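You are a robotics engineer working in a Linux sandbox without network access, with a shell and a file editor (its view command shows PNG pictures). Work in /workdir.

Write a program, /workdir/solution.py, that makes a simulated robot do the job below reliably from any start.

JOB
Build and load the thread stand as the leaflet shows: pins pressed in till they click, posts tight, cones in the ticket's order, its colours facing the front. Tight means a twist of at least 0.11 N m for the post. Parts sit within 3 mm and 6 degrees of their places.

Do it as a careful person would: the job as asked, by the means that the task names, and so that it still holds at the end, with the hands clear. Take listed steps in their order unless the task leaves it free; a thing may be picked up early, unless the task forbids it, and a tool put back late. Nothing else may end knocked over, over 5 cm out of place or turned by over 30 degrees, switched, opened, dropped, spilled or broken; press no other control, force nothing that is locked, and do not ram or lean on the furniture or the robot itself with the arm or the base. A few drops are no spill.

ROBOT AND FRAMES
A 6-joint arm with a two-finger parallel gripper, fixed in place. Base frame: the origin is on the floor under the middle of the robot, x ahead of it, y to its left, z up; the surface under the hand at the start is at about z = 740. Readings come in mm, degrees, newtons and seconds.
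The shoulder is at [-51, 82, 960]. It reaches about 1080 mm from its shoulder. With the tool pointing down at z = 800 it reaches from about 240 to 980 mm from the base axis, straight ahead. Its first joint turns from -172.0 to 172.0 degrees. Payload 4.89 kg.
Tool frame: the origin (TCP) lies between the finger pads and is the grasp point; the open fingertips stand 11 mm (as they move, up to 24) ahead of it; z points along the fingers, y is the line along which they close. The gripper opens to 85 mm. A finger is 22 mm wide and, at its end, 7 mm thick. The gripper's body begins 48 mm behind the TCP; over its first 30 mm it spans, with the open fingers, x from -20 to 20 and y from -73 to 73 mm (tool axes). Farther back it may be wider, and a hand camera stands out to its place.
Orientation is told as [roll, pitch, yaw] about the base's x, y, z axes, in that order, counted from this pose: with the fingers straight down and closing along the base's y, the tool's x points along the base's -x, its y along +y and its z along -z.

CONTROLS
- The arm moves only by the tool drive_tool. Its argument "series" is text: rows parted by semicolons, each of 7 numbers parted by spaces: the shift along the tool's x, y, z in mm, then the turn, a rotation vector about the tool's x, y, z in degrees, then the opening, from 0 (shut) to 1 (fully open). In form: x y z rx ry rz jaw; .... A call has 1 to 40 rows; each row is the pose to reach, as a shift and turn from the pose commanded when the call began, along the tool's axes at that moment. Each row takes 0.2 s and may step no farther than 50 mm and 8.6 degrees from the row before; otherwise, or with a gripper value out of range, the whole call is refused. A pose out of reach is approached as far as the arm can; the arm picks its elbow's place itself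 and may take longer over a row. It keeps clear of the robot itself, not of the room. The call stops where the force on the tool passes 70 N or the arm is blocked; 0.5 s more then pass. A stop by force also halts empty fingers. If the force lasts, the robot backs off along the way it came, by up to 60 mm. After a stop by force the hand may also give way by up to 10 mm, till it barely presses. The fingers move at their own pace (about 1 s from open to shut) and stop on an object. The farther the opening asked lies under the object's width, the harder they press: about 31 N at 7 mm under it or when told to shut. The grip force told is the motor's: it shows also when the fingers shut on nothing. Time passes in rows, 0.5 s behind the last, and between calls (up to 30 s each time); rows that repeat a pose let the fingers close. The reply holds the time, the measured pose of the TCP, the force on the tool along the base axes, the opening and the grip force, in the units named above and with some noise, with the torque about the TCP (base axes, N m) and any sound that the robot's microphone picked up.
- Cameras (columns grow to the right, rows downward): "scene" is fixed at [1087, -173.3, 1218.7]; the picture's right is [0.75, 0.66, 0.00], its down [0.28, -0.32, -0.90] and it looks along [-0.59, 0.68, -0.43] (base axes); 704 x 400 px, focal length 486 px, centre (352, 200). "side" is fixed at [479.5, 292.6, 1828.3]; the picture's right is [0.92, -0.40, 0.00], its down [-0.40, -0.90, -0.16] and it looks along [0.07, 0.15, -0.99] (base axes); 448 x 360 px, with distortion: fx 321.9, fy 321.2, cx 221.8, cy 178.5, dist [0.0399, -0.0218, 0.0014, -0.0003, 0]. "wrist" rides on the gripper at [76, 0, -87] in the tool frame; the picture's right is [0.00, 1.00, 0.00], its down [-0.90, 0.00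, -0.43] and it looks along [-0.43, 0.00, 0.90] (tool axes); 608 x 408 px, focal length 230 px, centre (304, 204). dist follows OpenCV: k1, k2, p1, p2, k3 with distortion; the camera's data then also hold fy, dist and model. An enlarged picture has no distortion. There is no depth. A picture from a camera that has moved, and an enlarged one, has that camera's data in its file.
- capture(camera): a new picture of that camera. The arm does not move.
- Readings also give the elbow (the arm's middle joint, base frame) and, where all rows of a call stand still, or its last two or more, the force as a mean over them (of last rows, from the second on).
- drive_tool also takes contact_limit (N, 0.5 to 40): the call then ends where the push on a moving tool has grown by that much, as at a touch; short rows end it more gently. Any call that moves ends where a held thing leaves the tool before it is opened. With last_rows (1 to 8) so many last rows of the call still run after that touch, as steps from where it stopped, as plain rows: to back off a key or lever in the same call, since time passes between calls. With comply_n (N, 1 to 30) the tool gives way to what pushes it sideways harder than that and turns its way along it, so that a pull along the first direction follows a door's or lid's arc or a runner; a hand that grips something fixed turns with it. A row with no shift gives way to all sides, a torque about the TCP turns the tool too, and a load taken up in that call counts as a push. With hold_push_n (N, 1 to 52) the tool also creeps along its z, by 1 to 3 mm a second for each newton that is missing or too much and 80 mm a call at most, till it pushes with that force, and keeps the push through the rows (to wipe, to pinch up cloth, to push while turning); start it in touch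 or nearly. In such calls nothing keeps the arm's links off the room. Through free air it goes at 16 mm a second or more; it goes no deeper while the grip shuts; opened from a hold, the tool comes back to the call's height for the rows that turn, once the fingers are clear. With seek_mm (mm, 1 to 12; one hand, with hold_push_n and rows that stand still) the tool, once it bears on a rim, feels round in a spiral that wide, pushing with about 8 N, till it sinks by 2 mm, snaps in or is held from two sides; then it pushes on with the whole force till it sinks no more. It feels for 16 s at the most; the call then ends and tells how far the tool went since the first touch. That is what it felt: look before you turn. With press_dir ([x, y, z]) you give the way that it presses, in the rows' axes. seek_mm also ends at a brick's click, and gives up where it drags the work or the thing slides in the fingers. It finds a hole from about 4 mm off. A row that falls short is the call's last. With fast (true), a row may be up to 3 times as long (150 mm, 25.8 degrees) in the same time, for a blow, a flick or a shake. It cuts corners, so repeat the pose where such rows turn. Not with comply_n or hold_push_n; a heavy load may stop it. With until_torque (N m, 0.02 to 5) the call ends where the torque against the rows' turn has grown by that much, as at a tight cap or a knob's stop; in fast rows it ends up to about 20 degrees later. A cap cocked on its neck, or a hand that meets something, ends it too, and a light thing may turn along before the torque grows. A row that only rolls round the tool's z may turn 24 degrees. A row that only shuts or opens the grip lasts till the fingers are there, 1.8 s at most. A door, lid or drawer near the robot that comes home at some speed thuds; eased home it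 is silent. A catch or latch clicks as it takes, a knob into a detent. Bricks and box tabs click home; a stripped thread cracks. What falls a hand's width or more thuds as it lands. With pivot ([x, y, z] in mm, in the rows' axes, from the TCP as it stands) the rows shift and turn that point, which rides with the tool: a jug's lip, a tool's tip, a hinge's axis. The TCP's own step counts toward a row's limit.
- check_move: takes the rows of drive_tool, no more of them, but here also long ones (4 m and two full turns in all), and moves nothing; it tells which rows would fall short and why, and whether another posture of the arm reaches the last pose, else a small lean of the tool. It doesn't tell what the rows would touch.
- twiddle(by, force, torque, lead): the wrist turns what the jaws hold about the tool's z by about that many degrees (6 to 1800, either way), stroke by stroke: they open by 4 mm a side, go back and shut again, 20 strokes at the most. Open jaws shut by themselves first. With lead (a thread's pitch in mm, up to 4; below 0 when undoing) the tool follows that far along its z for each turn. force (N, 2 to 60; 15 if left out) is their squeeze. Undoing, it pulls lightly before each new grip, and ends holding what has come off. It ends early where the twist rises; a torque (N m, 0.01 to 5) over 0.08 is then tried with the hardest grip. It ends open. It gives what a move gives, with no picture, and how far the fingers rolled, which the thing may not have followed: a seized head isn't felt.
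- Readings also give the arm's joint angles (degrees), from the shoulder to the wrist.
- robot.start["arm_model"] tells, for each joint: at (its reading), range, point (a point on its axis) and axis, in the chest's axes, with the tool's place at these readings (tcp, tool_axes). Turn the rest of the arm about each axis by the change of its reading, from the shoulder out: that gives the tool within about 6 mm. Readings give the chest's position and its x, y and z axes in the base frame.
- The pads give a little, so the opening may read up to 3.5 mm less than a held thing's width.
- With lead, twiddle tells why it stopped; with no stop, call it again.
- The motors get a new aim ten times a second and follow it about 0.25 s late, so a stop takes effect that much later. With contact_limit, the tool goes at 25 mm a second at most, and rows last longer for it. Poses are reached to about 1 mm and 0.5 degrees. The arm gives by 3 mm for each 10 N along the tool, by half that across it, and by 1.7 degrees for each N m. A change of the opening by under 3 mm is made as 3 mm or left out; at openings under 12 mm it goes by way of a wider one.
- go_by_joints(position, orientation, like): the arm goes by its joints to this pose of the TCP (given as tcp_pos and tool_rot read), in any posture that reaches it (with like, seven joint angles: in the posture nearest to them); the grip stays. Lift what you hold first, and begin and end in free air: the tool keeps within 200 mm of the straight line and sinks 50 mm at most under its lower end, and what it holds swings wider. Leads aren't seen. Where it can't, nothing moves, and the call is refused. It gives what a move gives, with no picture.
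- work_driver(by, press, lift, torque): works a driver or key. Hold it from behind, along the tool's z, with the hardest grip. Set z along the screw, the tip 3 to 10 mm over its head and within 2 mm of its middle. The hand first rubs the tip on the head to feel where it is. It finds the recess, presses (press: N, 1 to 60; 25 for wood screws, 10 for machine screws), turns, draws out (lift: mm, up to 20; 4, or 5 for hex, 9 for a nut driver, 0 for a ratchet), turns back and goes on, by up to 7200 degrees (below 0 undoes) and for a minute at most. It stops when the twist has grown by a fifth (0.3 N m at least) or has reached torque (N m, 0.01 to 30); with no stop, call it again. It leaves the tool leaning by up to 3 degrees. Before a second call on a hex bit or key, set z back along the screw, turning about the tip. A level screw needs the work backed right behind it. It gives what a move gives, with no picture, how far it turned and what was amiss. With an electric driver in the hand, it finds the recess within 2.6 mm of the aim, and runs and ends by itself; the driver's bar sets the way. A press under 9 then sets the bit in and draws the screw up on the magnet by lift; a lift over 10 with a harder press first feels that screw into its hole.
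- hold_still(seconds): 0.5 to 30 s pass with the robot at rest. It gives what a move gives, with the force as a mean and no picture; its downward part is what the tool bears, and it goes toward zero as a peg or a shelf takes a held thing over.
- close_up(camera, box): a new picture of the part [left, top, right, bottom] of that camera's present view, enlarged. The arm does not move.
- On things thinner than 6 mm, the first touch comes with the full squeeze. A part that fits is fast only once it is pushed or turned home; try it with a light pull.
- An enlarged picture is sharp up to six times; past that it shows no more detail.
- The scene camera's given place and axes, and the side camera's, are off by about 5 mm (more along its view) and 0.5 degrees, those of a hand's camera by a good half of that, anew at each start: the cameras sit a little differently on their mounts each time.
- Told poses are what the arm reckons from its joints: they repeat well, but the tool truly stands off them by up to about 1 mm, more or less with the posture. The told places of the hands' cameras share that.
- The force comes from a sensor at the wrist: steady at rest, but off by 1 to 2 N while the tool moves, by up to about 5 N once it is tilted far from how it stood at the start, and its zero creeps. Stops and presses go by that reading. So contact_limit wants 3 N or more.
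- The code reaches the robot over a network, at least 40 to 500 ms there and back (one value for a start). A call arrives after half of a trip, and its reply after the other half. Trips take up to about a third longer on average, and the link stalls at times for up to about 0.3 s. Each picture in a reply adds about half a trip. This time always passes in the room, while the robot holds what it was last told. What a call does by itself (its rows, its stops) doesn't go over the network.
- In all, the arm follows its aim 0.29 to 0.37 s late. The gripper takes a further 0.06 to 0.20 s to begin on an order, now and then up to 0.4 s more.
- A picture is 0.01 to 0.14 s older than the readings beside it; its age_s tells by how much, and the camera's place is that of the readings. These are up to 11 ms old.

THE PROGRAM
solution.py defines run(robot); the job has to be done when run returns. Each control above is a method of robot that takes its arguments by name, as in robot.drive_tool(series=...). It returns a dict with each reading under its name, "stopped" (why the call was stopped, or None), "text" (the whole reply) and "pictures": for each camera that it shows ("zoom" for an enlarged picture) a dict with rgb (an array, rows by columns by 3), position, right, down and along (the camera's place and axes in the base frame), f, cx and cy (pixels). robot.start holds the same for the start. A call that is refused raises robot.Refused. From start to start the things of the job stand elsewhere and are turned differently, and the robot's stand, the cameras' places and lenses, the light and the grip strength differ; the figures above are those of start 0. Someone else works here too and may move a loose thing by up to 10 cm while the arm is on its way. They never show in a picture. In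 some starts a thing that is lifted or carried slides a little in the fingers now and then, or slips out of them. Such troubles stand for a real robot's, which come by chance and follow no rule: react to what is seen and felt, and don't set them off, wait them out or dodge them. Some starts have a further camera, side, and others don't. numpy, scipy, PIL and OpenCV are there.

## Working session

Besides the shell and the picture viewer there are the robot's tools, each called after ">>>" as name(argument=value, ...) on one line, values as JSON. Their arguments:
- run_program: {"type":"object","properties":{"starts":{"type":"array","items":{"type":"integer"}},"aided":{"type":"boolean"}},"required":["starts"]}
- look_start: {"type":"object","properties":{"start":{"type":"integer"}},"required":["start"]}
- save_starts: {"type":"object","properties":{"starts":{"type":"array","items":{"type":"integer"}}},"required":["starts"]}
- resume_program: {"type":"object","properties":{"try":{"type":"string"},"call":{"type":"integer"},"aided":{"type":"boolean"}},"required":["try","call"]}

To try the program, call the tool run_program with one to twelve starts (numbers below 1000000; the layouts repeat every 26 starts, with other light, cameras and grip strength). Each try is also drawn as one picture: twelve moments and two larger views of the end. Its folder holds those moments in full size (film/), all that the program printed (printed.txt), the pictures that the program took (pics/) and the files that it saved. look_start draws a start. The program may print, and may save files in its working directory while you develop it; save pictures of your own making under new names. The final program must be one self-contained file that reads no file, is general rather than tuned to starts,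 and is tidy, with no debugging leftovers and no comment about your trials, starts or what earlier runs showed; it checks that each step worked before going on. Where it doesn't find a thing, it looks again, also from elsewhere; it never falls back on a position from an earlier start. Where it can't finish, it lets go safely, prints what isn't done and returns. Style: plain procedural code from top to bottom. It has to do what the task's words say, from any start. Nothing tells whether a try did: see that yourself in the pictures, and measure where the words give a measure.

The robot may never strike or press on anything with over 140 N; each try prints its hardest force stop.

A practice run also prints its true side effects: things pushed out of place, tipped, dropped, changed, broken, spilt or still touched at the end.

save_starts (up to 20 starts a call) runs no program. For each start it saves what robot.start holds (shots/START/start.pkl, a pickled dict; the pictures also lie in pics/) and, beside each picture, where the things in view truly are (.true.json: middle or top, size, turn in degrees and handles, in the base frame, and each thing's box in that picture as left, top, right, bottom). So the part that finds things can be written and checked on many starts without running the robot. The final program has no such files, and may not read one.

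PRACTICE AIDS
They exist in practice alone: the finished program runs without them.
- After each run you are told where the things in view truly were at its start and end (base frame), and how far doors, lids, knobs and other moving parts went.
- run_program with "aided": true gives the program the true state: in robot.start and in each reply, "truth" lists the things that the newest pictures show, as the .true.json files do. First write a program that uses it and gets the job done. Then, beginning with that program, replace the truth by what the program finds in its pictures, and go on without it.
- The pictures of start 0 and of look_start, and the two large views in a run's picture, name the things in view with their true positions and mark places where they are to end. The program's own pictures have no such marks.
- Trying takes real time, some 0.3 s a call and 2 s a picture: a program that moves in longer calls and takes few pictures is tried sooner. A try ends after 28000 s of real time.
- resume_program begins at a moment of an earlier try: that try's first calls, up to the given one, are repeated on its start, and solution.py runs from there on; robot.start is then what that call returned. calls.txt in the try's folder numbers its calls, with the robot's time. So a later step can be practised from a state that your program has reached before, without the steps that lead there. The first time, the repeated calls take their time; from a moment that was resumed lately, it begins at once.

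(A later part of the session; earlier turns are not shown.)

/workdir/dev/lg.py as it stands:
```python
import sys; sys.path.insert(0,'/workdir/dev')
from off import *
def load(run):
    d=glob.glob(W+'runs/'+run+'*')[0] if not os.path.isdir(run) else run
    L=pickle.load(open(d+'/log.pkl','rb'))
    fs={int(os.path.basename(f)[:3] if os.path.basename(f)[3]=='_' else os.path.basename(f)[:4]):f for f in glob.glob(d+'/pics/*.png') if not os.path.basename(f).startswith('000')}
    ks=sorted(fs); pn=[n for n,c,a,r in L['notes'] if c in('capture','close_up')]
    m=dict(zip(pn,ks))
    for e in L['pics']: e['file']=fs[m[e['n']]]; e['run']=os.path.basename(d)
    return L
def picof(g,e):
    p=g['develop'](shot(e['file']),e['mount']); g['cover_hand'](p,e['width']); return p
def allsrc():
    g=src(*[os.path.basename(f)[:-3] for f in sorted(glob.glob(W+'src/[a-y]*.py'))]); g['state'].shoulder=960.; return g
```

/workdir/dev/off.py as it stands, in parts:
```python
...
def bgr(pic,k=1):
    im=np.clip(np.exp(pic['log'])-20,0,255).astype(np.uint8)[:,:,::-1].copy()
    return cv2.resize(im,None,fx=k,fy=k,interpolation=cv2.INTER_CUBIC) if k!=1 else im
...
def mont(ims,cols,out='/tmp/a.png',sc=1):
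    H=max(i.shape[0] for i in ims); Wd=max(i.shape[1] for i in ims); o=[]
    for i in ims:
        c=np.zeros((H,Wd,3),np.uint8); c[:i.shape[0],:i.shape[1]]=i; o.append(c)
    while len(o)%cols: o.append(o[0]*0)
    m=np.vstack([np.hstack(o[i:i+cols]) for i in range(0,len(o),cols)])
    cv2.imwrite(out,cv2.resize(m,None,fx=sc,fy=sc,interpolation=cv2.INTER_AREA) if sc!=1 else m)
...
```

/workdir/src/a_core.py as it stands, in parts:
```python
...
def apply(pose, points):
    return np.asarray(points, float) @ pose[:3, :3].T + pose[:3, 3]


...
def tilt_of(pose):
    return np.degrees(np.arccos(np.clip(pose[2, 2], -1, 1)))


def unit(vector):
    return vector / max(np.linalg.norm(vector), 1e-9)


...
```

>>> run_program(starts=[34,35,36,37], aided=true)

```text
start 34: the program ran to its end; ended at 1533 s after 612 calls; force stops 1, the hardest at 70 N; side effects: none; picture: runs/017_start34/film.png
truly, at the start (base frame, mm): cone seat middle [413.0, 601.0, 751.0], turned -37.0 degrees; embroidery cone middle [683.0, 197.0, 783.0], turned -31.0 degrees; cone seat middle [429.0, 449.0, 751.0], turned -17.0 degrees; embroidery cone middle [835.0, 345.0, 783.0], turned -47.0 degrees; cone seat middle [283.0, 732.0, 751.0], turned -80.0 degrees; embroidery cone middle [766.0, 286.0, 783.0], turned -34.0 degrees; cone seat middle [296.0, 574.0, 751.0], turned -48.0 degrees; embroidery cone middle [903.0, 234.0, 783.0], turned -158.0 degrees; guide rail middle [774.0, 527.0, 746.0], turned 132.0 degrees; colour ticket middle [601.0, 294.0, 772.0], turned -46.0 degrees; spool pin middle [399.0, 831.0, 788.0], turned -73.0 degrees; spool pin middle [414.0, 783.0, 788.0], turned -73.0 degrees; spool pin middle [429.0, 736.0, 788.0], turned -73.0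 degrees; spool pin middle [444.0, 688.0, 788.0], turned -73.0 degrees; post middle [461.0, 835.0, 826.0], turned -73.0 degrees; post middle [497.0, 720.0, 826.0], turned -73.0 degrees
truly, at the end (base frame, mm): cone seat middle [413.0, 601.0, 751.0], turned -37.0 degrees; embroidery cone middle [683.0, 197.0, 783.0], turned -31.0 degrees; cone seat middle [429.0, 449.0, 751.0], turned -17.0 degrees; embroidery cone middle [835.0, 345.0, 783.0], turned -47.0 degrees; cone seat middle [283.0, 732.0, 751.0], turned -80.0 degrees; embroidery cone middle [766.0, 286.0, 783.0], turned -34.0 degrees; cone seat middle [296.0, 574.0, 751.0], turned -48.0 degrees; embroidery cone middle [903.0, 234.0, 783.0], turned -158.0 degrees; guide rail middle [774.0, 527.0, 746.0], turned 132.0 degrees; colour ticket middle [601.0, 294.0, 772.0], turned -46.0 degrees; spool pin middle [657.0, 756.0, 746.0], turned 55.0 degrees; spool pin middle [608.0, 510.0, 783.0], turned -120.0 degrees; spool pin middle [651.0, 466.0, 783.0], turned 87.0 degrees; spool pin middle [695.0, 422.0, 783.0], turned -120.0 degrees; post middle [461.0, 835.0, 826.0], turned -73.0 degrees; post middle [497.0, 720.0, 826.0], turned -73.0 degrees
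Trying again: the pin slipped out of the fingers
Trying again: the pin slipped out of the fingers
Trying again: the pin is not in its place
Trying again: the pin slipped out of the fingers
Trying again: the pin slipped out of the fingers
Trying again: the pin is not in its place
Trying again: the pin is not in its place
Trying again: the pin is not in its place
Trying again: the fingers did not close on the pin
Not done: pins, posts, seats, cones, rail, ticket (the pin that fell was not found).

start 35: the program ran to its end; ended at 1983 s after 788 calls; force stops 0; side effects: none; picture: runs/017_start35/film.png
truly, at the start (base frame, mm): cone seat middle [213.0, 622.0, 751.0], turned -162.0 degrees; embroidery cone middle [690.0, 48.0, 783.0], turned -35.0 degrees; cone seat middle [512.0, 694.0, 751.0], turned 55.0 degrees; embroidery cone middle [895.0, 247.0, 783.0], turned -16.0 degrees; cone seat middle [466.0, 337.0, 751.0], turned 91.0 degrees; embroidery cone middle [586.0, 103.0, 783.0], turned -55.0 degrees; cone seat middle [471.0, 232.0, 751.0], turned 144.0 degrees; embroidery cone middle [833.0, 117.0, 783.0], turned -33.0 degrees; guide rail middle [762.0, 422.0, 746.0], turned -51.0 degrees; colour ticket middle [575.0, 234.0, 772.0], turned -23.0 degrees; spool pin middle [349.0, 585.0, 788.0], turned -33.0 degrees; spool pin middle [391.0, 558.0, 788.0], turned -33.0 degrees; spool pin middle [433.0, 531.0, 788.0], turned -33.0 degrees; spool pin middle [475.0, 504.0, 788.0], turned -33.0 degrees; post middle [394.0, 628.0, 826.0], turned -33.0 degrees; post middle [495.0, 563.0, 826.0], turned -33.0 degrees
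truly, at the end (base frame, mm): cone seat middle [213.0, 622.0, 751.0], turned -162.0 degrees; embroidery cone middle [690.0, 48.0, 783.0], turned -35.0 degrees; cone seat middle [512.0, 694.0, 751.0], turned 55.0 degrees; embroidery cone middle [895.0, 247.0, 783.0], turned -16.0 degrees; cone seat middle [466.0, 337.0, 751.0], turned 91.0 degrees; embroidery cone middle [586.0, 103.0, 783.0], turned -55.0 degrees; cone seat middle [471.0, 232.0, 751.0], turned 144.0 degrees; embroidery cone middle [833.0, 117.0, 783.0], turned -33.0 degrees; guide rail middle [762.0, 422.0, 746.0], turned -51.0 degrees; colour ticket middle [575.0, 234.0, 772.0], turned -23.0 degrees; spool pin middle [717.0, 440.0, 746.0], turned 38.0 degrees; spool pin middle [695.0, 281.0, 783.0], turned -138.0 degrees; spool pin middle [651.0, 324.0, 783.0], turned 60.0 degrees; spool pin middle [475.0, 504.0, 788.0], turned -33.0 degrees; post middle [394.0, 628.0, 826.0], turned -33.0 degrees; post middle [495.0, 563.0, 826.0], turned -33.0 degrees
Trying again: the pin slipped out of the fingers
Trying again: the pin slipped out of the fingers
Trying again: the pin slipped out of the fingers
Trying again: the pin is not in its place
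Trying again: the pin is not in its place
Trying again: the pin is not in its place
Trying again: the pin slipped out of the fingers
Trying again: the pin is not in its place
Trying again: the pin is not in its place
Trying again: the hand has no room at the pin's place
Trying again: the pin is not in its place
Trying again: the pin is not in its place
Trying again: the fingers did not close on the pin
Trying again: the pin is not in its place
Trying again: the hand has no room at the pin's place
Trying again: the pin is not in its place
Not done: pins, posts, seats, cones, rail, ticket (the pin could not be put in its place).

start 36: the program ran to its end; ended at 2297 s after 877 calls; force stops 0; side effects: none; picture: runs/017_start36/film.png
truly, at the start (base frame, mm): cone seat middle [196.0, 476.0, 751.0], turned 130.0 degrees; embroidery cone middle [613.0, 29.0, 783.0], turned -56.0 degrees; cone seat middle [278.0, 377.0, 751.0], turned 149.0 degrees; embroidery cone middle [795.0, 175.0, 783.0], turned -47.0 degrees; cone seat middle [271.0, 678.0, 751.0], turned -123.0 degrees; embroidery cone middle [684.0, 86.0, 783.0], turned -91.0 degrees; cone seat middle [443.0, 174.0, 751.0], turned -61.0 degrees; embroidery cone middle [790.0, 33.0, 783.0], turned -38.0 degrees; guide rail middle [756.0, 323.0, 746.0], turned 135.0 degrees; colour ticket middle [565.0, 203.0, 772.0], turned -44.0 degrees; spool pin middle [389.0, 632.0, 788.0], turned -45.0 degrees; spool pin middle [425.0, 596.0, 788.0], turned -45.0 degrees; spool pin middle [460.0, 561.0, 788.0], turned -45.0 degrees; spool pin middle [496.0, 526.0, 788.0], turned -45.0 degrees; post middle [442.0, 664.0, 826.0], turned -45.0 degrees; post middle [527.0, 579.0, 826.0],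 turned -45.0 degrees
truly, at the end (base frame, mm): cone seat middle [616.0, 288.0, 771.0], turned 131.0 degrees; embroidery cone middle [528.0, 377.0, 808.0], turned 83.0 degrees; cone seat middle [571.0, 333.0, 771.0], turned -141.0 degrees; embroidery cone middle [571.0, 334.0, 808.0], turned -94.0 degrees; cone seat middle [660.0, 245.0, 771.0], turned -153.0 degrees; embroidery cone middle [616.0, 288.0, 808.0], turned -46.0 degrees; cone seat middle [527.0, 376.0, 771.0], turned -75.0 degrees; embroidery cone middle [660.0, 245.0, 808.0], turned 22.0 degrees; guide rail middle [637.0, 328.0, 772.0], turned 22.0 degrees; colour ticket middle [563.0, 204.0, 772.0], turned -43.0 degrees; spool pin middle [527.0, 376.0, 783.0], turned -116.0 degrees; spool pin middle [571.0, 333.0, 783.0], turned 142.0 degrees; spool pin middle [616.0, 289.0, 783.0], turned -91.0 degrees; spool pin middle [660.0, 246.0, 783.0], turned -150.0 degrees; post middle [488.0, 415.0, 843.0], turned -47.0 degrees; post middle [699.0, 207.0, 843.0], turned -87.0 degrees
Trying again: the pin slipped out of the fingers
Trying again: the pin is not in its place
Trying again: the pin slipped out of the fingers
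Trying again: the pin slipped out of the fingers
Trying again: the pin is not in its place
Trying again: the pin is not in its place
Trying again: the pin slipped out of the fingers
Trying again: the post slipped out of the fingers
Trying again: the post slipped out of the fingers
Trying again: the seat slipped out of the fingers
Trying again: the cone slipped out of the fingers
Trying again: the rail slipped out of the fingers
Not done: rail, ticket (the rail that fell was not found).

start 37: the program ran to its end; ended at 2521 s after 1131 calls; force stops 1, the hardest at 70 N; side effects: none; picture: runs/017_start37/film.png
truly, at the start (base frame, mm): cone seat middle [276.0, 591.0, 751.0], turned -17.0 degrees; embroidery cone middle [707.0, 111.0, 783.0], turned -151.0 degrees; cone seat middle [159.0, 762.0, 751.0], turned -122.0 degrees; embroidery cone middle [859.0, 374.0, 783.0], turned -52.0 degrees; cone seat middle [360.0, 484.0, 751.0], turned 167.0 degrees; embroidery cone middle [690.0, 237.0, 783.0], turned -31.0 degrees; cone seat middle [200.0, 661.0, 751.0], turned 5.0 degrees; embroidery cone middle [939.0, 310.0, 783.0], turned 38.0 degrees; guide rail middle [663.0, 497.0, 746.0], turned -48.0 degrees; colour ticket middle [600.0, 287.0, 772.0], turned -35.0 degrees; spool pin middle [334.0, 779.0, 788.0], turned -32.0 degrees; spool pin middle [376.0, 752.0, 788.0], turned -32.0 degrees; spool pin middle [418.0, 725.0, 788.0], turned -32.0 degrees; spool pin middle [461.0, 698.0, 788.0], turned -32.0 degrees; post middle [379.0, 821.0, 826.0], turned -32.0 degrees; post middle [480.0, 757.0, 826.0], turned -32.0 degrees
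truly, at the end (base frame, mm): cone seat middle [276.0, 591.0, 751.0], turned -17.0 degrees; embroidery cone middle [707.0, 111.0, 783.0], turned -151.0 degrees; cone seat middle [159.0, 762.0, 751.0], turned -122.0 degrees; embroidery cone middle [859.0, 374.0, 783.0], turned -52.0 degrees; cone seat middle [360.0, 484.0, 751.0], turned 167.0 degrees; embroidery cone middle [690.0, 237.0, 783.0], turned -31.0 degrees; cone seat middle [200.0, 661.0, 751.0], turned 5.0 degrees; embroidery cone middle [939.0, 310.0, 783.0], turned 38.0 degrees; guide rail middle [665.0, 500.0, 746.0], turned -47.0 degrees; colour ticket middle [600.0, 287.0, 772.0], turned -35.0 degrees; spool pin middle [528.0, 518.0, 783.0], turned -107.0 degrees; spool pin middle [572.0, 474.0, 783.0], turned -1.0 degrees; spool pin middle [616.0, 430.0, 783.0], turned 165.0 degrees; spool pin middle [660.0, 387.0, 783.0], turned 122.0 degrees; post middle [451.0, 628.0, 772.0], turned 18.0 degrees; post middle [699.0, 348.0, 843.0], turned -38.0 degrees
Trying again: the pin slipped out of the fingers
Trying again: the pin slipped out of the fingers
Trying again: the pin is not in its place
Trying again: the pin is not in its place
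Trying again: the pin slipped out of the fingers
Trying again: the pin is not in its place
Trying again: the pin is not in its place
Trying again: the hand has no room at the pin's place
Trying again: the pin is not in its place
Trying again: the pin is not in its place
Trying again: the pin slipped out of the fingers
Trying again: the pin is not in its place
Trying again: the pin is not in its place
Trying again: the post slipped out of the fingers
Trying again: the post slipped out of the fingers
Trying again: the post is not where it was seen
Trying again: the fingers did not close on the post
Trying again: the fingers did not close on the post
Trying again: the fingers did not close on the post
Trying again: the fingers did not close on the post
Trying again: the fingers did not close on the post
Trying again: the fingers did not close on the post
Trying again: the fingers did not close on the post
Trying again: the post is not where it was seen
Trying again: the fingers did not close on the post
Trying again: the post is not where it was seen
Not done: posts, seats, cones, rail, ticket (the post could not be put in its place).
```

```bash
cd /workdir && cut -c1-210 runs/017_start35/dbg.txt | grep -v "base 0\.\|drive_tool stopped in row" | head -150
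```

```text
[38] calib 30 [1.77, 2.15, 4.55, 0.22, 0.21, -0.11, -0.92, 2.6, 0.13] 0.12
[38] base [630.83, 345.88] -45.05 base[0, 0]0.94 leaflet[-14, 232]0.94 holder[-300, 16]0.78 stand[40, -119]0.77 rail[40, 147]0.99 seat[-330, 163]1.00 seat[-32, -193]1.00 seat[-108, -123]1.00 seat[-489, -99]0.90
[38] ===== pin 93.0
[41] grasp pin 18.17 (np.float64(329.95355104425533), 0)
[44] locate pin 0.99 [0.59, -0.49] e[1.8, -0.3, 0.5]t0/0
[47] width 12.0 32.8 [-0.1, -0.2, 0.0]
[48] place pin 10.62 2.68
[49] FORCED DROP pin [392.9, 557.2, 898.2]
[49] TROUBLE the pin slipped out of the fingers
[63] found pin 0.65e[1.9, -0.2, 0.5]t1/0 0.47e[1.7, -0.1, 12.5]t179/0 -0.02e[-99.5, -155.2, -42.0]t90/0
[71] found pin 0.82e[1.6, -0.6, 1.6]t0/0 0.62e[1.6, -0.7, 12.4]t180/0 0.34e[1.5, 0.3, 10.9]t1/0
[71] upright 0.95 754.69 e[1.5, -0.7, 1.2]t0/0
[71] grasp pin 18.0 (np.float64(134.95355104425533), 0)
[74] locate pin 0.97 [0.07, 0.01] e[1.6, -0.7, 1.2]t0/0
[77] width 11.5 32.8 [-1.2, -0.6, 0.1]
[78] place pin 10.17 8.76
[83] hole 1.0 [-0.21, 0.11]
[85] touch 11.79 [-0.08, -0.26]
[86]     drive_tool None..None ['heard: snap'] [695.9, 280.6, 795.2] [-8.2, -0.6, 17.6] 11.5
[86] pushed 0.19 [-8.2, -0.6, 17.6] ['heard: snap']
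[88] ===== pin 31.0
[91] grasp pin 18.33 (np.float64(344.95355104425533), 0)
[94] locate pin 0.99 [0.48, -0.06] e[2.3, -0.1, 0.5]t0/0
[97] width 12.0 32.5 [0.5, -0.5, 0.7]
[98] place pin 10.34 2.8
[100]     drive_tool None..None ['heard: thud'] [494.7, 474.5, 897.6] [-0.3, -0.4, -0.3] 37.6
[100] FORCED DROP pin [494.7, 474.5, 897.6]
[100] TROUBLE the pin slipped out of the fingers
[114] found pin 0.71e[1.8, 0.8, 0.8]t92/90 0.68e[3.0, 0.2, 0.1]t90/90 0.46e[196.4, -0.4, -42.0]t90/0
[122] found pin 1.08e[1.7, 0.2, 0.3]t89/90 0.97e[1.5, 0.4, 0.3]t91/90 0.07e[-8.7, -1.0, 49.0]t60/0
[122] rescue pin True 90.0 swing 0.0 90.0 12 [-42.3, 0.0, 21.49]
[126] width 10.5 33.2 [0.5, -0.9, 2.4]
[127] set down pin True 0.1 67.0 90.0 [-257.86, -110.71, 7.8]
[129] TROUBLE the pin slipped out of the fingers
[143] found pin 0.96e[0.6, -1.1, 0.8]t90/90 0.87e[0.4, -1.0, 1.1]t91/90 0.11e[-125.4, 40.4, 9.0]t112/2
[151] found pin 1.05e[0.7, -1.0, 0.6]t90/90 0.96e[0.4, -0.7, 0.7]t91/90 -0.12e[36.1, -48.5, 97.2]t11/90
[151] rescue pin True 90.0 swing 35.0 55.0 12 [21.37, 0.0, 41.56]
[155] width 11.5 32.8 [0.6, 0.7, 0.6]
[156] place pin 7.3 -45.0
[161] hole 1.0 [0.99, 0.86]
[163] touch 11.43 [-9.32, 0.33]
[169] TROUBLE the pin is not in its place
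[183] found pin 0.89e[0.7, -1.0, 0.2]t89/90 0.89e[0.7, -1.1, 0.1]t90/90 0.86e[0.5, -0.5, 0.3]t91/90
[191] found pin 0.92e[1.5, -0.8, 0.3]t90/90 0.91e[1.5, -0.8, 0.2]t89/90 0.84e[1.4, -0.6, 0.4]t91/90
[191] rescue pin True 90.0 swing 0.0 90.0 69 [0.0, -34.5, 13.75]
[195] width 68.9 32.6 [-0.2, 0.3, 0.5]
[196] set down pin True 0.1 67.0 90.0 [-250.06, -109.91, -0.45]
[200] touch 2.65
[216] found pin 0.98e[1.6, -1.7, 0.7]t90/90 0.97e[1.5, -1.7, 0.8]t90/90 0.89e[0.8, -1.7, 0.8]t90/90
[224] found pin 1.09e[1.7, -0.5, 0.3]t90/90 1.08e[1.5, -1.4, 0.3]t90/90 0.98e[0.6, -1.3, 0.2]t89/90
[224] rescue pin True 90.0 swing 35.0 55.0 12 [21.37, 0.0, 41.56]
[228] width 11.5 33.1 [1.7, 1.2, 1.0]
[229] place pin 5.63 -15.07
[234] hole 1.0 [0.23, 1.19]
[236] touch 11.43 [-9.43, 0.05]
[242] TROUBLE the pin is not in its place
[256] found pin 0.76e[1.8, -0.7, 0.6]t73/74 0.76e[2.0, -0.6, 0.5]t73/74 0.67e[1.9, -0.7, 0.7]t109/74
[264] found pin 0.92e[1.7, -0.6, 0.4]t72/74 0.82e[1.5, -0.6, 0.3]t108/74 -0.05e[-36.8, 5.1, 50.4]t38/1
[264] rescue pin False 72.28 swing 46.74 26.7 12 [-11.23, -0.0, 49.96]
[268] width 11.5 32.7 [2.5, 0.9, 1.4]
[269] set down pin True -55.0 67.0 81.65 [-262.9, -111.22, 10.6]
[272] touch -7.0
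[288] found pin 0.96e[0.8, -1.5, 0.5]t90/90 0.95e[0.7, -1.4, 0.4]t90/90 0.87e[0.2, -1.0, 0.6]t91/90
[296] found pin 1.04e[0.8, -1.2, 0.6]t90/90 0.94e[0.3, -0.8, 0.6]t90/90 -0.13e[-43.6, 30.9, 84.4]t2/90
[296] rescue pin True 90.0 swing 45.0 45.0 12 [25.23, -0.0, 54.02]
[300] width 11.5 32.5 [-0.2, -0.1, 1.2]
[301] place pin 11.75 -14.84
[306] hole 1.0 [-0.25, 0.87]
[308] touch 11.71 [-8.03, -0.09]
[314] TROUBLE the pin is not in its place
[328] found pin 1.01e[0.9, -1.0, 0.7]t90/90 1.01e[1.1, -0.9, 0.6]t90/90 0.90e[0.5, -0.8, 0.5]t91/90
[336] found pin 0.97e[1.4, -0.5, 0.3]t89/90 0.96e[1.7, -0.5, 0.2]t90/90 0.85e[1.2, -0.6, 0.0]t90/90
[336] rescue pin True 90.0 swing 35.0 55.0 12 [-21.37, 0.0, 41.56]
[340] width 11.5 32.9 [1.9, 0.2, 0.8]
[341] place pin 7.66 29.73
[345] hole 1.0 [-0.21, -0.2]
[347] touch 4.55 [3.59, 0.13]
[352] pat pin 5.39
[353] pressed 0.39 [1.4, 0.3, 2.3] ['heard: snap']
[354] ===== pin -31.0
[357] grasp pin 18.5 (np.float64(89.95355104425532), 0)
[360] locate pin 0.99 [-0.05, 1.12] e[1.5, 1.1, 0.5]t0/0
[363] width 12.0 33.0 [0.6, -0.7, 1.1]
[364] place pin 10.62 2.81
[366]     drive_tool None..None ['heard: thud'] [479.7, 476.5, 897.9] [0.9, -0.7, 1.1] 37.6
[366] FORCED DROP pin [479.7, 476.5, 897.9]
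[366] TROUBLE the pin slipped out of the fingers
[380] found pin 0.27e[-76.1, 5.3, -16.2]t11/2 0.22e[-64.8, -18.3, -19.0]t90/2 0.22e[-63.3, -19.8, -18.9]t90/2
[388] found pin 0.45e[32.6, 167.0, -37.0]t90/2 0.44e[24.2, 177.8, -37.0]t90/2 0.44e[37.4, 161.6, -37.0]t90/2
[396] found pin 0.46e[24.5, 179.4, -37.2]t90/2 0.46e[26.5, 177.0, -37.2]t90/2 0.44e[55.9, 140.8, -37.2]t90/2
[404] found pin 0.71e[0.3, -0.6, 0.7]t89/90 0.65e[1.3, -1.8, 0.3]t90/90 -0.10e[-37.7, 46.7, 133.9]t3/90
[412] found pin 1.10e[0.9, -0.2, 0.1]t90/90 0.98e[1.8, -1.3, 0.1]t90/90 -0.16e[-28.1, 18.8, 68.3]t31/90
[412] rescue pin True 90.0 swing 45.0 45.0 12 [17.45, -0.0, 46.24]
[416] width 11.5 32.9 [-0.7, 0.9, 1.6]
[417] place pin 9.45 -15.14
[422] hole 1.0 [0.12, 1.31]
[424] touch 13.45 [-9.61, 0.22]
[430] TROUBLE the pin is not in its place
[444] found pin 0.99e[1.0, -1.1, 0.2]t90/90 0.90e[0.6, -1.6, 0.4]t91/90 0.46e[133.6, 47.0, -20.7]t90/90
[452] found pin 1.07e[1.2, -0.8, 0.3]t91/90 0.94e[0.7, -1.2, 0.2]t90/90 -0.06e[16.7, -29.1, 51.2]t128/90
[452] rescue pin True 90.0 swing 45.0 45.0 12 [-8.96, 0.0, 37.75]
[456] width 12.0 32.8 [3.4, 1.7, 2.0]
[457] place pin -2.8 0.07
[461] hole 0.69 [-0.29, -0.23]
[463] touch 8.73 [6.01, 0.61]
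[469] TROUBLE the pin is not in its place
[483] found pin 0.87e[0.6, -1.2, 0.8]t90/90 0.81e[0.3, -1.3, 0.5]t91/90 0.45e[96.0, 136.5, -21.4]t90/90
[491] found pin 1.07e[1.0, -0.7, 0.6]t90/90 0.98e[0.7, -0.8, 0.5]t90/90 0.27e[13.5, -64.0, -0.2]t90/90
[491] rescue pin True 90.0 swing 35.0 55.0 12 [-11.54, -0.0, 34.68]
[495] width 11.5 32.8 [2.9, 1.3, 1.5]
[496] TROUBLE the hand has no room at the pin's place
[496] set down pin True -34.8 67.0 90.0 [-245.97, -106.02, 7.81]
[499] touch 2.49
[515] found pin 0.97e[1.2, -1.4, 0.8]t89/90 0.89e[0.7, -1.1, 0.1]t90/90 0.00e[-82.5, -5.7, 28.1]t147/1
[523] found pin 1.13e[1.5, -0.5, -0.0]t90/90 1.01e[0.9, -0.4, 0.0]t90/90 -0.07e[-40.4, 23.4, 65.5]t160/90
[523] rescue pin True 90.0 swing 45.0 45.0 12 [-17.45, 0.0, 46.24]
[527] width 11.5 32.7 [2.4, 2.2, 0.0]
[528] place pin 7.66 119.92
[534] hole 0.9 [-0.16, 0.25]
[536] touch 11.63 [8.41, -0.03]
[542] TROUBLE the pin is not in its place
[556] found pin 0.88e[0.8, -0.9, 0.4]t90/90 0.81e[0.5, -0.9, 0.3]t90/90 0.81e[0.5, -0.8, 0.3]t90/90
[564] found pin 1.03e[1.2, -0.6, 0.2]t90/90 0.97e[0.9, -0.6, 0.2]t91/90 0.58e[-0.3, -13.3, 28.1]t24/90
[564] rescue pin True 90.0 swing 35.0 55.0 12 [-21.37, -0.0, 41.56]
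[568] width 11.5 33.0 [1.6, 1.5, 1.1]
[569] place pin 6.6 29.81
[573] hole 0.96 [-0.13, -0.2]
[575] touch 10.77 [8.65, -0.22]
[581] TROUBLE the pin is not in its place
[595] found pin 0.84e[1.3, -0.8, 0.7]t90/90 0.84e[1.4, -0.9, 0.5]t90/90 0.77e[1.3, -1.6, 0.5]t90/90
[603] found pin 0.93e[1.5, -0.7, 0.6]t91/90 0.83e[1.5, -0.9, 0.5]t90/90 0.31e[-47.7, -37.1, -1.3]t90/90
[603] rescue pin True 90.0 swing 20.0 90.0 69 [7.3, 34.5, 13.75]
[607] width 68.9 31.5 [2.3, 0.4, 1.5]
[608] set down pin True -0.18 67.0 90.0 [-244.07, -114.13, -0.14]
[612] touch 2.24
[628] found pin 0.98e[1.5, -1.2, 1.3]t90/90 0.97e[1.5, -1.1, 1.6]t90/90 0.90e[1.2, -1.1, 1.1]t90/90
[636] found pin 1.11e[1.7, -0.3, 0.4]t89/90 1.00e[0.9, -0.6, -0.1]t90/90 -0.08e[19.6, -28.3, 61.0]t137/90
[636] rescue pin False 88.62 swing 45.0 43.62 12 [-24.43, 0.0, 54.79]
[640] width 12.0 32.8 [2.7, 2.2, 0.6]
[641] set down pin True -46.58 67.0 90.0 [-269.82, -119.31, 6.1]
[644] touch 0.5
[660] found pin 0.95e[1.4, -1.4, 0.5]t90/90 0.86e[0.2, -1.1, 0.9]t90/90 0.00e[-131.7, -132.0, 18.6]t10/90
[668] found pin 1.05e[1.5, -1.3, 0.3]t89/90 0.95e[1.3, -0.1, 0.0]t90/90 -0.12e[-38.3, 28.6, 75.4]t14/90
[668] rescue pin True 90.0 swing 35.0 55.0 12 [-21.37, 0.0, 41.56]
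[672] width 0.0 25.1 [0.9, 1.5, 0.1]
[674] TROUBLE the fingers did not close on the pin
[688] found pin 0.76e[1.2, -0.6, 0.2]t89/90 0.69e[0.6, -0.4, 0.3]t91/90 -0.13e[-80.4, -10.3, 34.1]t135/1
[696] found pin 1.09e[1.3, -1.0, 0.5]t89/90 0.98e[0.2, -0.7, 0.5]t90/90 -0.13e[-33.9, 26.3, 69.0]t16/90
[696] rescue pin True 90.0 swing 35.0 55.0 12 [21.37, 0.0, 41.56]
[700] width 12.0 33.1 [1.0, 0.6, 0.0]
```

```bash
cd /workdir && cat > /tmp/t2.py <<'E'
import sys,time; sys.path.insert(0,'/workdir/dev')
from lg import *
g=allsrc(); st=g['state']; globals().update({k:v for k,v in g.items() if not k.startswith('__')})
ims=[]
for s in (34,35,36,37):
    L=load(f'017_start{s}')
    for e in L['pics']:
        if e['held'] and e['held']['kind']=='pin' and 'zoom' in e['file']:
            P=e['hand']@e['held']['pose']; mid=apply(P,(0,0,34.5))
            t=min([t for t in e['truth'] if t['name']=='spool pin'],key=lambda t:np.linalg.norm(t['centre']-mid))
            d=t['centre']-mid; ax=e['hand'][:3,0].copy(); ax[2]=0; ax=unit(ax)
            print(s,e['n'],'swing',round(180-tilt_of(e['hand'])),'pad',np.round(apply(e['held']['pose'],(0,0,34.5)),1),'err x/y/z',np.round([d@ax,d@e['hand'][:3,1],d[2]],1),'world',np.round(d,1),'tilt',t['tilt'])
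            if s==35 and len(ims)<12: ims.append(bgr(picof(g,e)))
mont(ims,4,sc=.6)
print(t)
E
python3 /tmp/t2.py
```

```text
34 81 swing 55 pad [ 6.9 -0.  21.3] err x/y/z [ 2.2  0.2 -0.6] world [ 0.3 -2.2 -0.6] tilt 0
34 167 swing 55 pad [ 7.1 -0.1 21.3] err x/y/z [ 2.7 -0.  -0.3] world [ 1.9 -1.9 -0.3] tilt 0
34 244 swing 45 pad [-6.6 -0.  21.9] err x/y/z [-2.5 -0.4  0.4] world [2.4 0.9 0.4] tilt 0
34 296 swing 55 pad [ 6.5 -0.  22. ] err x/y/z [2.4 0.1 0.1] world [ 1.7 -1.8  0.1] tilt 0
34 383 swing 55 pad [-7.3  0.1 21.4] err x/y/z [-2.1  0.1  0.1] world [1.  1.9 0.1] tilt 0
34 424 swing 55 pad [ 7.1 -0.  22.1] err x/y/z [2.8 0.2 0.3] world [ 2.3 -1.6  0.3] tilt 0
34 464 swing 55 pad [ 6.8  0.  21.6] err x/y/z [ 2.2  0.4 -1.2] world [ 2.  -0.9 -1.2] tilt 0
35 83 swing 1 pad [-0.3  0.  12.5] err x/y/z [-0.3  0.9 -0.8] world [-0.5  0.8 -0.8] tilt 1
35 161 swing 55 pad [-6.3  0.  21.7] err x/y/z [-1.9  0.7  0.5] world [1.9 0.7 0.5] tilt 0
35 234 swing 55 pad [-7.  -0.  21.4] err x/y/z [-2.5  0.9  0.2] world [1.7 2.1 0.2] tilt 0
35 306 swing 45 pad [ 0.6 -0.  29.3] err x/y/z [-3.3  0.9  0.2] world [2.4 2.4 0.2] tilt 0
35 345 swing 55 pad [ 6.7 -0.1 22.3] err x/y/z [1.4 1.  0.3] world [-1.3 -1.1  0.3] tilt 0
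35 422 swing 45 pad [-6.7  0.  22. ] err x/y/z [-2.7  0.5 -1.1] world [ 2.1  1.7 -1.1] tilt 0
35 461 swing 45 pad [15.3  0.  13.1] err x/y/z [2.  1.2 0.7] world [-2.3 -0.5  0.7] tilt 1
35 534 swing 45 pad [ 6.6 -0.  21.9] err x/y/z [ 1.3 -0.1  0.8] world [ 1.2 -0.2  0.8] tilt 0
35 573 swing 55 pad [ 7.4 -0.1 21.6] err x/y/z [1.9 0.2 0.7] world [-0.7 -1.8  0.7] tilt 0
35 706 swing 55 pad [-7.5  0.  21.7] err x/y/z [-1.8  0.3  0.9] world [1.4 1.1 0.9] tilt 0
35 778 swing 55 pad [-5.4 -0.1 25.5] err x/y/z [ 2.4  1.  -1.2] world [-2.1 -1.6 -1.2] tilt 0
36 116 swing 55 pad [-7.2  0.  21.9] err x/y/z [-3.8 -0.2  0.6] world [3.4 1.8 0.6] tilt 1
36 155 swing 45 pad [ 7.5  0.  21.4] err x/y/z [ 2.9 -0.1  1. ] world [-2.7 -0.9  1. ] tilt 0
36 208 swing 55 pad [-6.7 -0.1 21.6] err x/y/z [-2.6 -0.7 -1. ] world [ 2.3  1.4 -1. ] tilt 0
36 260 swing 45 pad [-7.2  0.1 22.9] err x/y/z [-2.8 -0.6  0.6] world [2.  2.1 0.6] tilt 0
36 334 swing 55 pad [-6.9  0.1 21.8] err x/y/z [-3.6  0.1 -0.3] world [ 3.6  0.1 -0.3] tilt 0
36 374 swing 45 pad [-0.2 -0.1 29.4] err x/y/z [1.6 0.1 0.2] world [-1.2 -1.   0.2] tilt 1
36 398 swing 0 pad [ 0.1 -0.  12.4] err x/y/z [ 1.1 -0.  -0.2] world [-0.7 -0.8 -0.2] tilt 0
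36 433 swing 0 pad [ 0.2  0.  12.6] err x/y/z [0.4 0.2 0.4] world [-0.4 -0.2  0.4] tilt 0
37 81 swing 45 pad [-7.2 -0.  22.3] err x/y/z [-1.9 -0.8 -0.1] world [ 1.7  1.2 -0.1] tilt 1
37 133 swing 55 pad [ 7.  -0.1 21.1] err x/y/z [ 3.1 -0.4 -0.1] world [ 0.4 -3.1 -0.1] tilt 0
37 172 swing 45 pad [-7.2  0.  21.6] err x/y/z [-2.7 -0.5  0.3] world [1.8 2.1 0.3] tilt 0
37 245 swing 55 pad [-6.9 -0.  21.9] err x/y/z [-2.3 -0.6 -0.7] world [ 1.7  1.7 -0.7] tilt 0
37 297 swing 55 pad [ 6.8 -0.  21.8] err x/y/z [ 2.6 -0.3 -0.7] world [ 0.9 -2.4 -0.7] tilt 0
37 337 swing 55 pad [ 2.2 -0.1 27.7] err x/y/z [-2.2 -0.7 -0.3] world [ 2.1  1.1 -0.3] tilt 0
37 409 swing 45 pad [ 7.  -0.  22.3] err x/y/z [ 2.9 -0.  -0. ] world [ 0.8 -2.8 -0. ] tilt 0
37 482 swing 45 pad [-0.8 -0.  28.8] err x/y/z [ 2.4 -0.4 -0.2] world [ 0.4 -2.4 -0.2] tilt 1
37 522 swing 55 pad [-6.7  0.1 21.7] err x/y/z [-3.  -0.5  0.6] world [3.  0.2 0.6] tilt 0
37 575 swing 55 pad [-6.6 -0.1 21.8] err x/y/z [-2.3  0.4 -0.4] world [ 0.8  2.2 -0.4] tilt 0
37 649 swing 45 pad [-6.7  0.  21.8] err x/y/z [-2.4 -0.5 -0.1] world [ 1.6  1.8 -0.1] tilt 0
37 721 swing 55 pad [-5.9  0.  22.2] err x/y/z [-2.6 -1.   0.5] world [2.2 1.8 0.5] tilt 1
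{'name': 'spool pin', 'centre': [530.0, 520.0, 823.0], 'size': [12.0, 12.0, 69.0], 'yaw': -107.0, 'tilt': 1, 'foot_top_z': [788.0, 858.0]}
```

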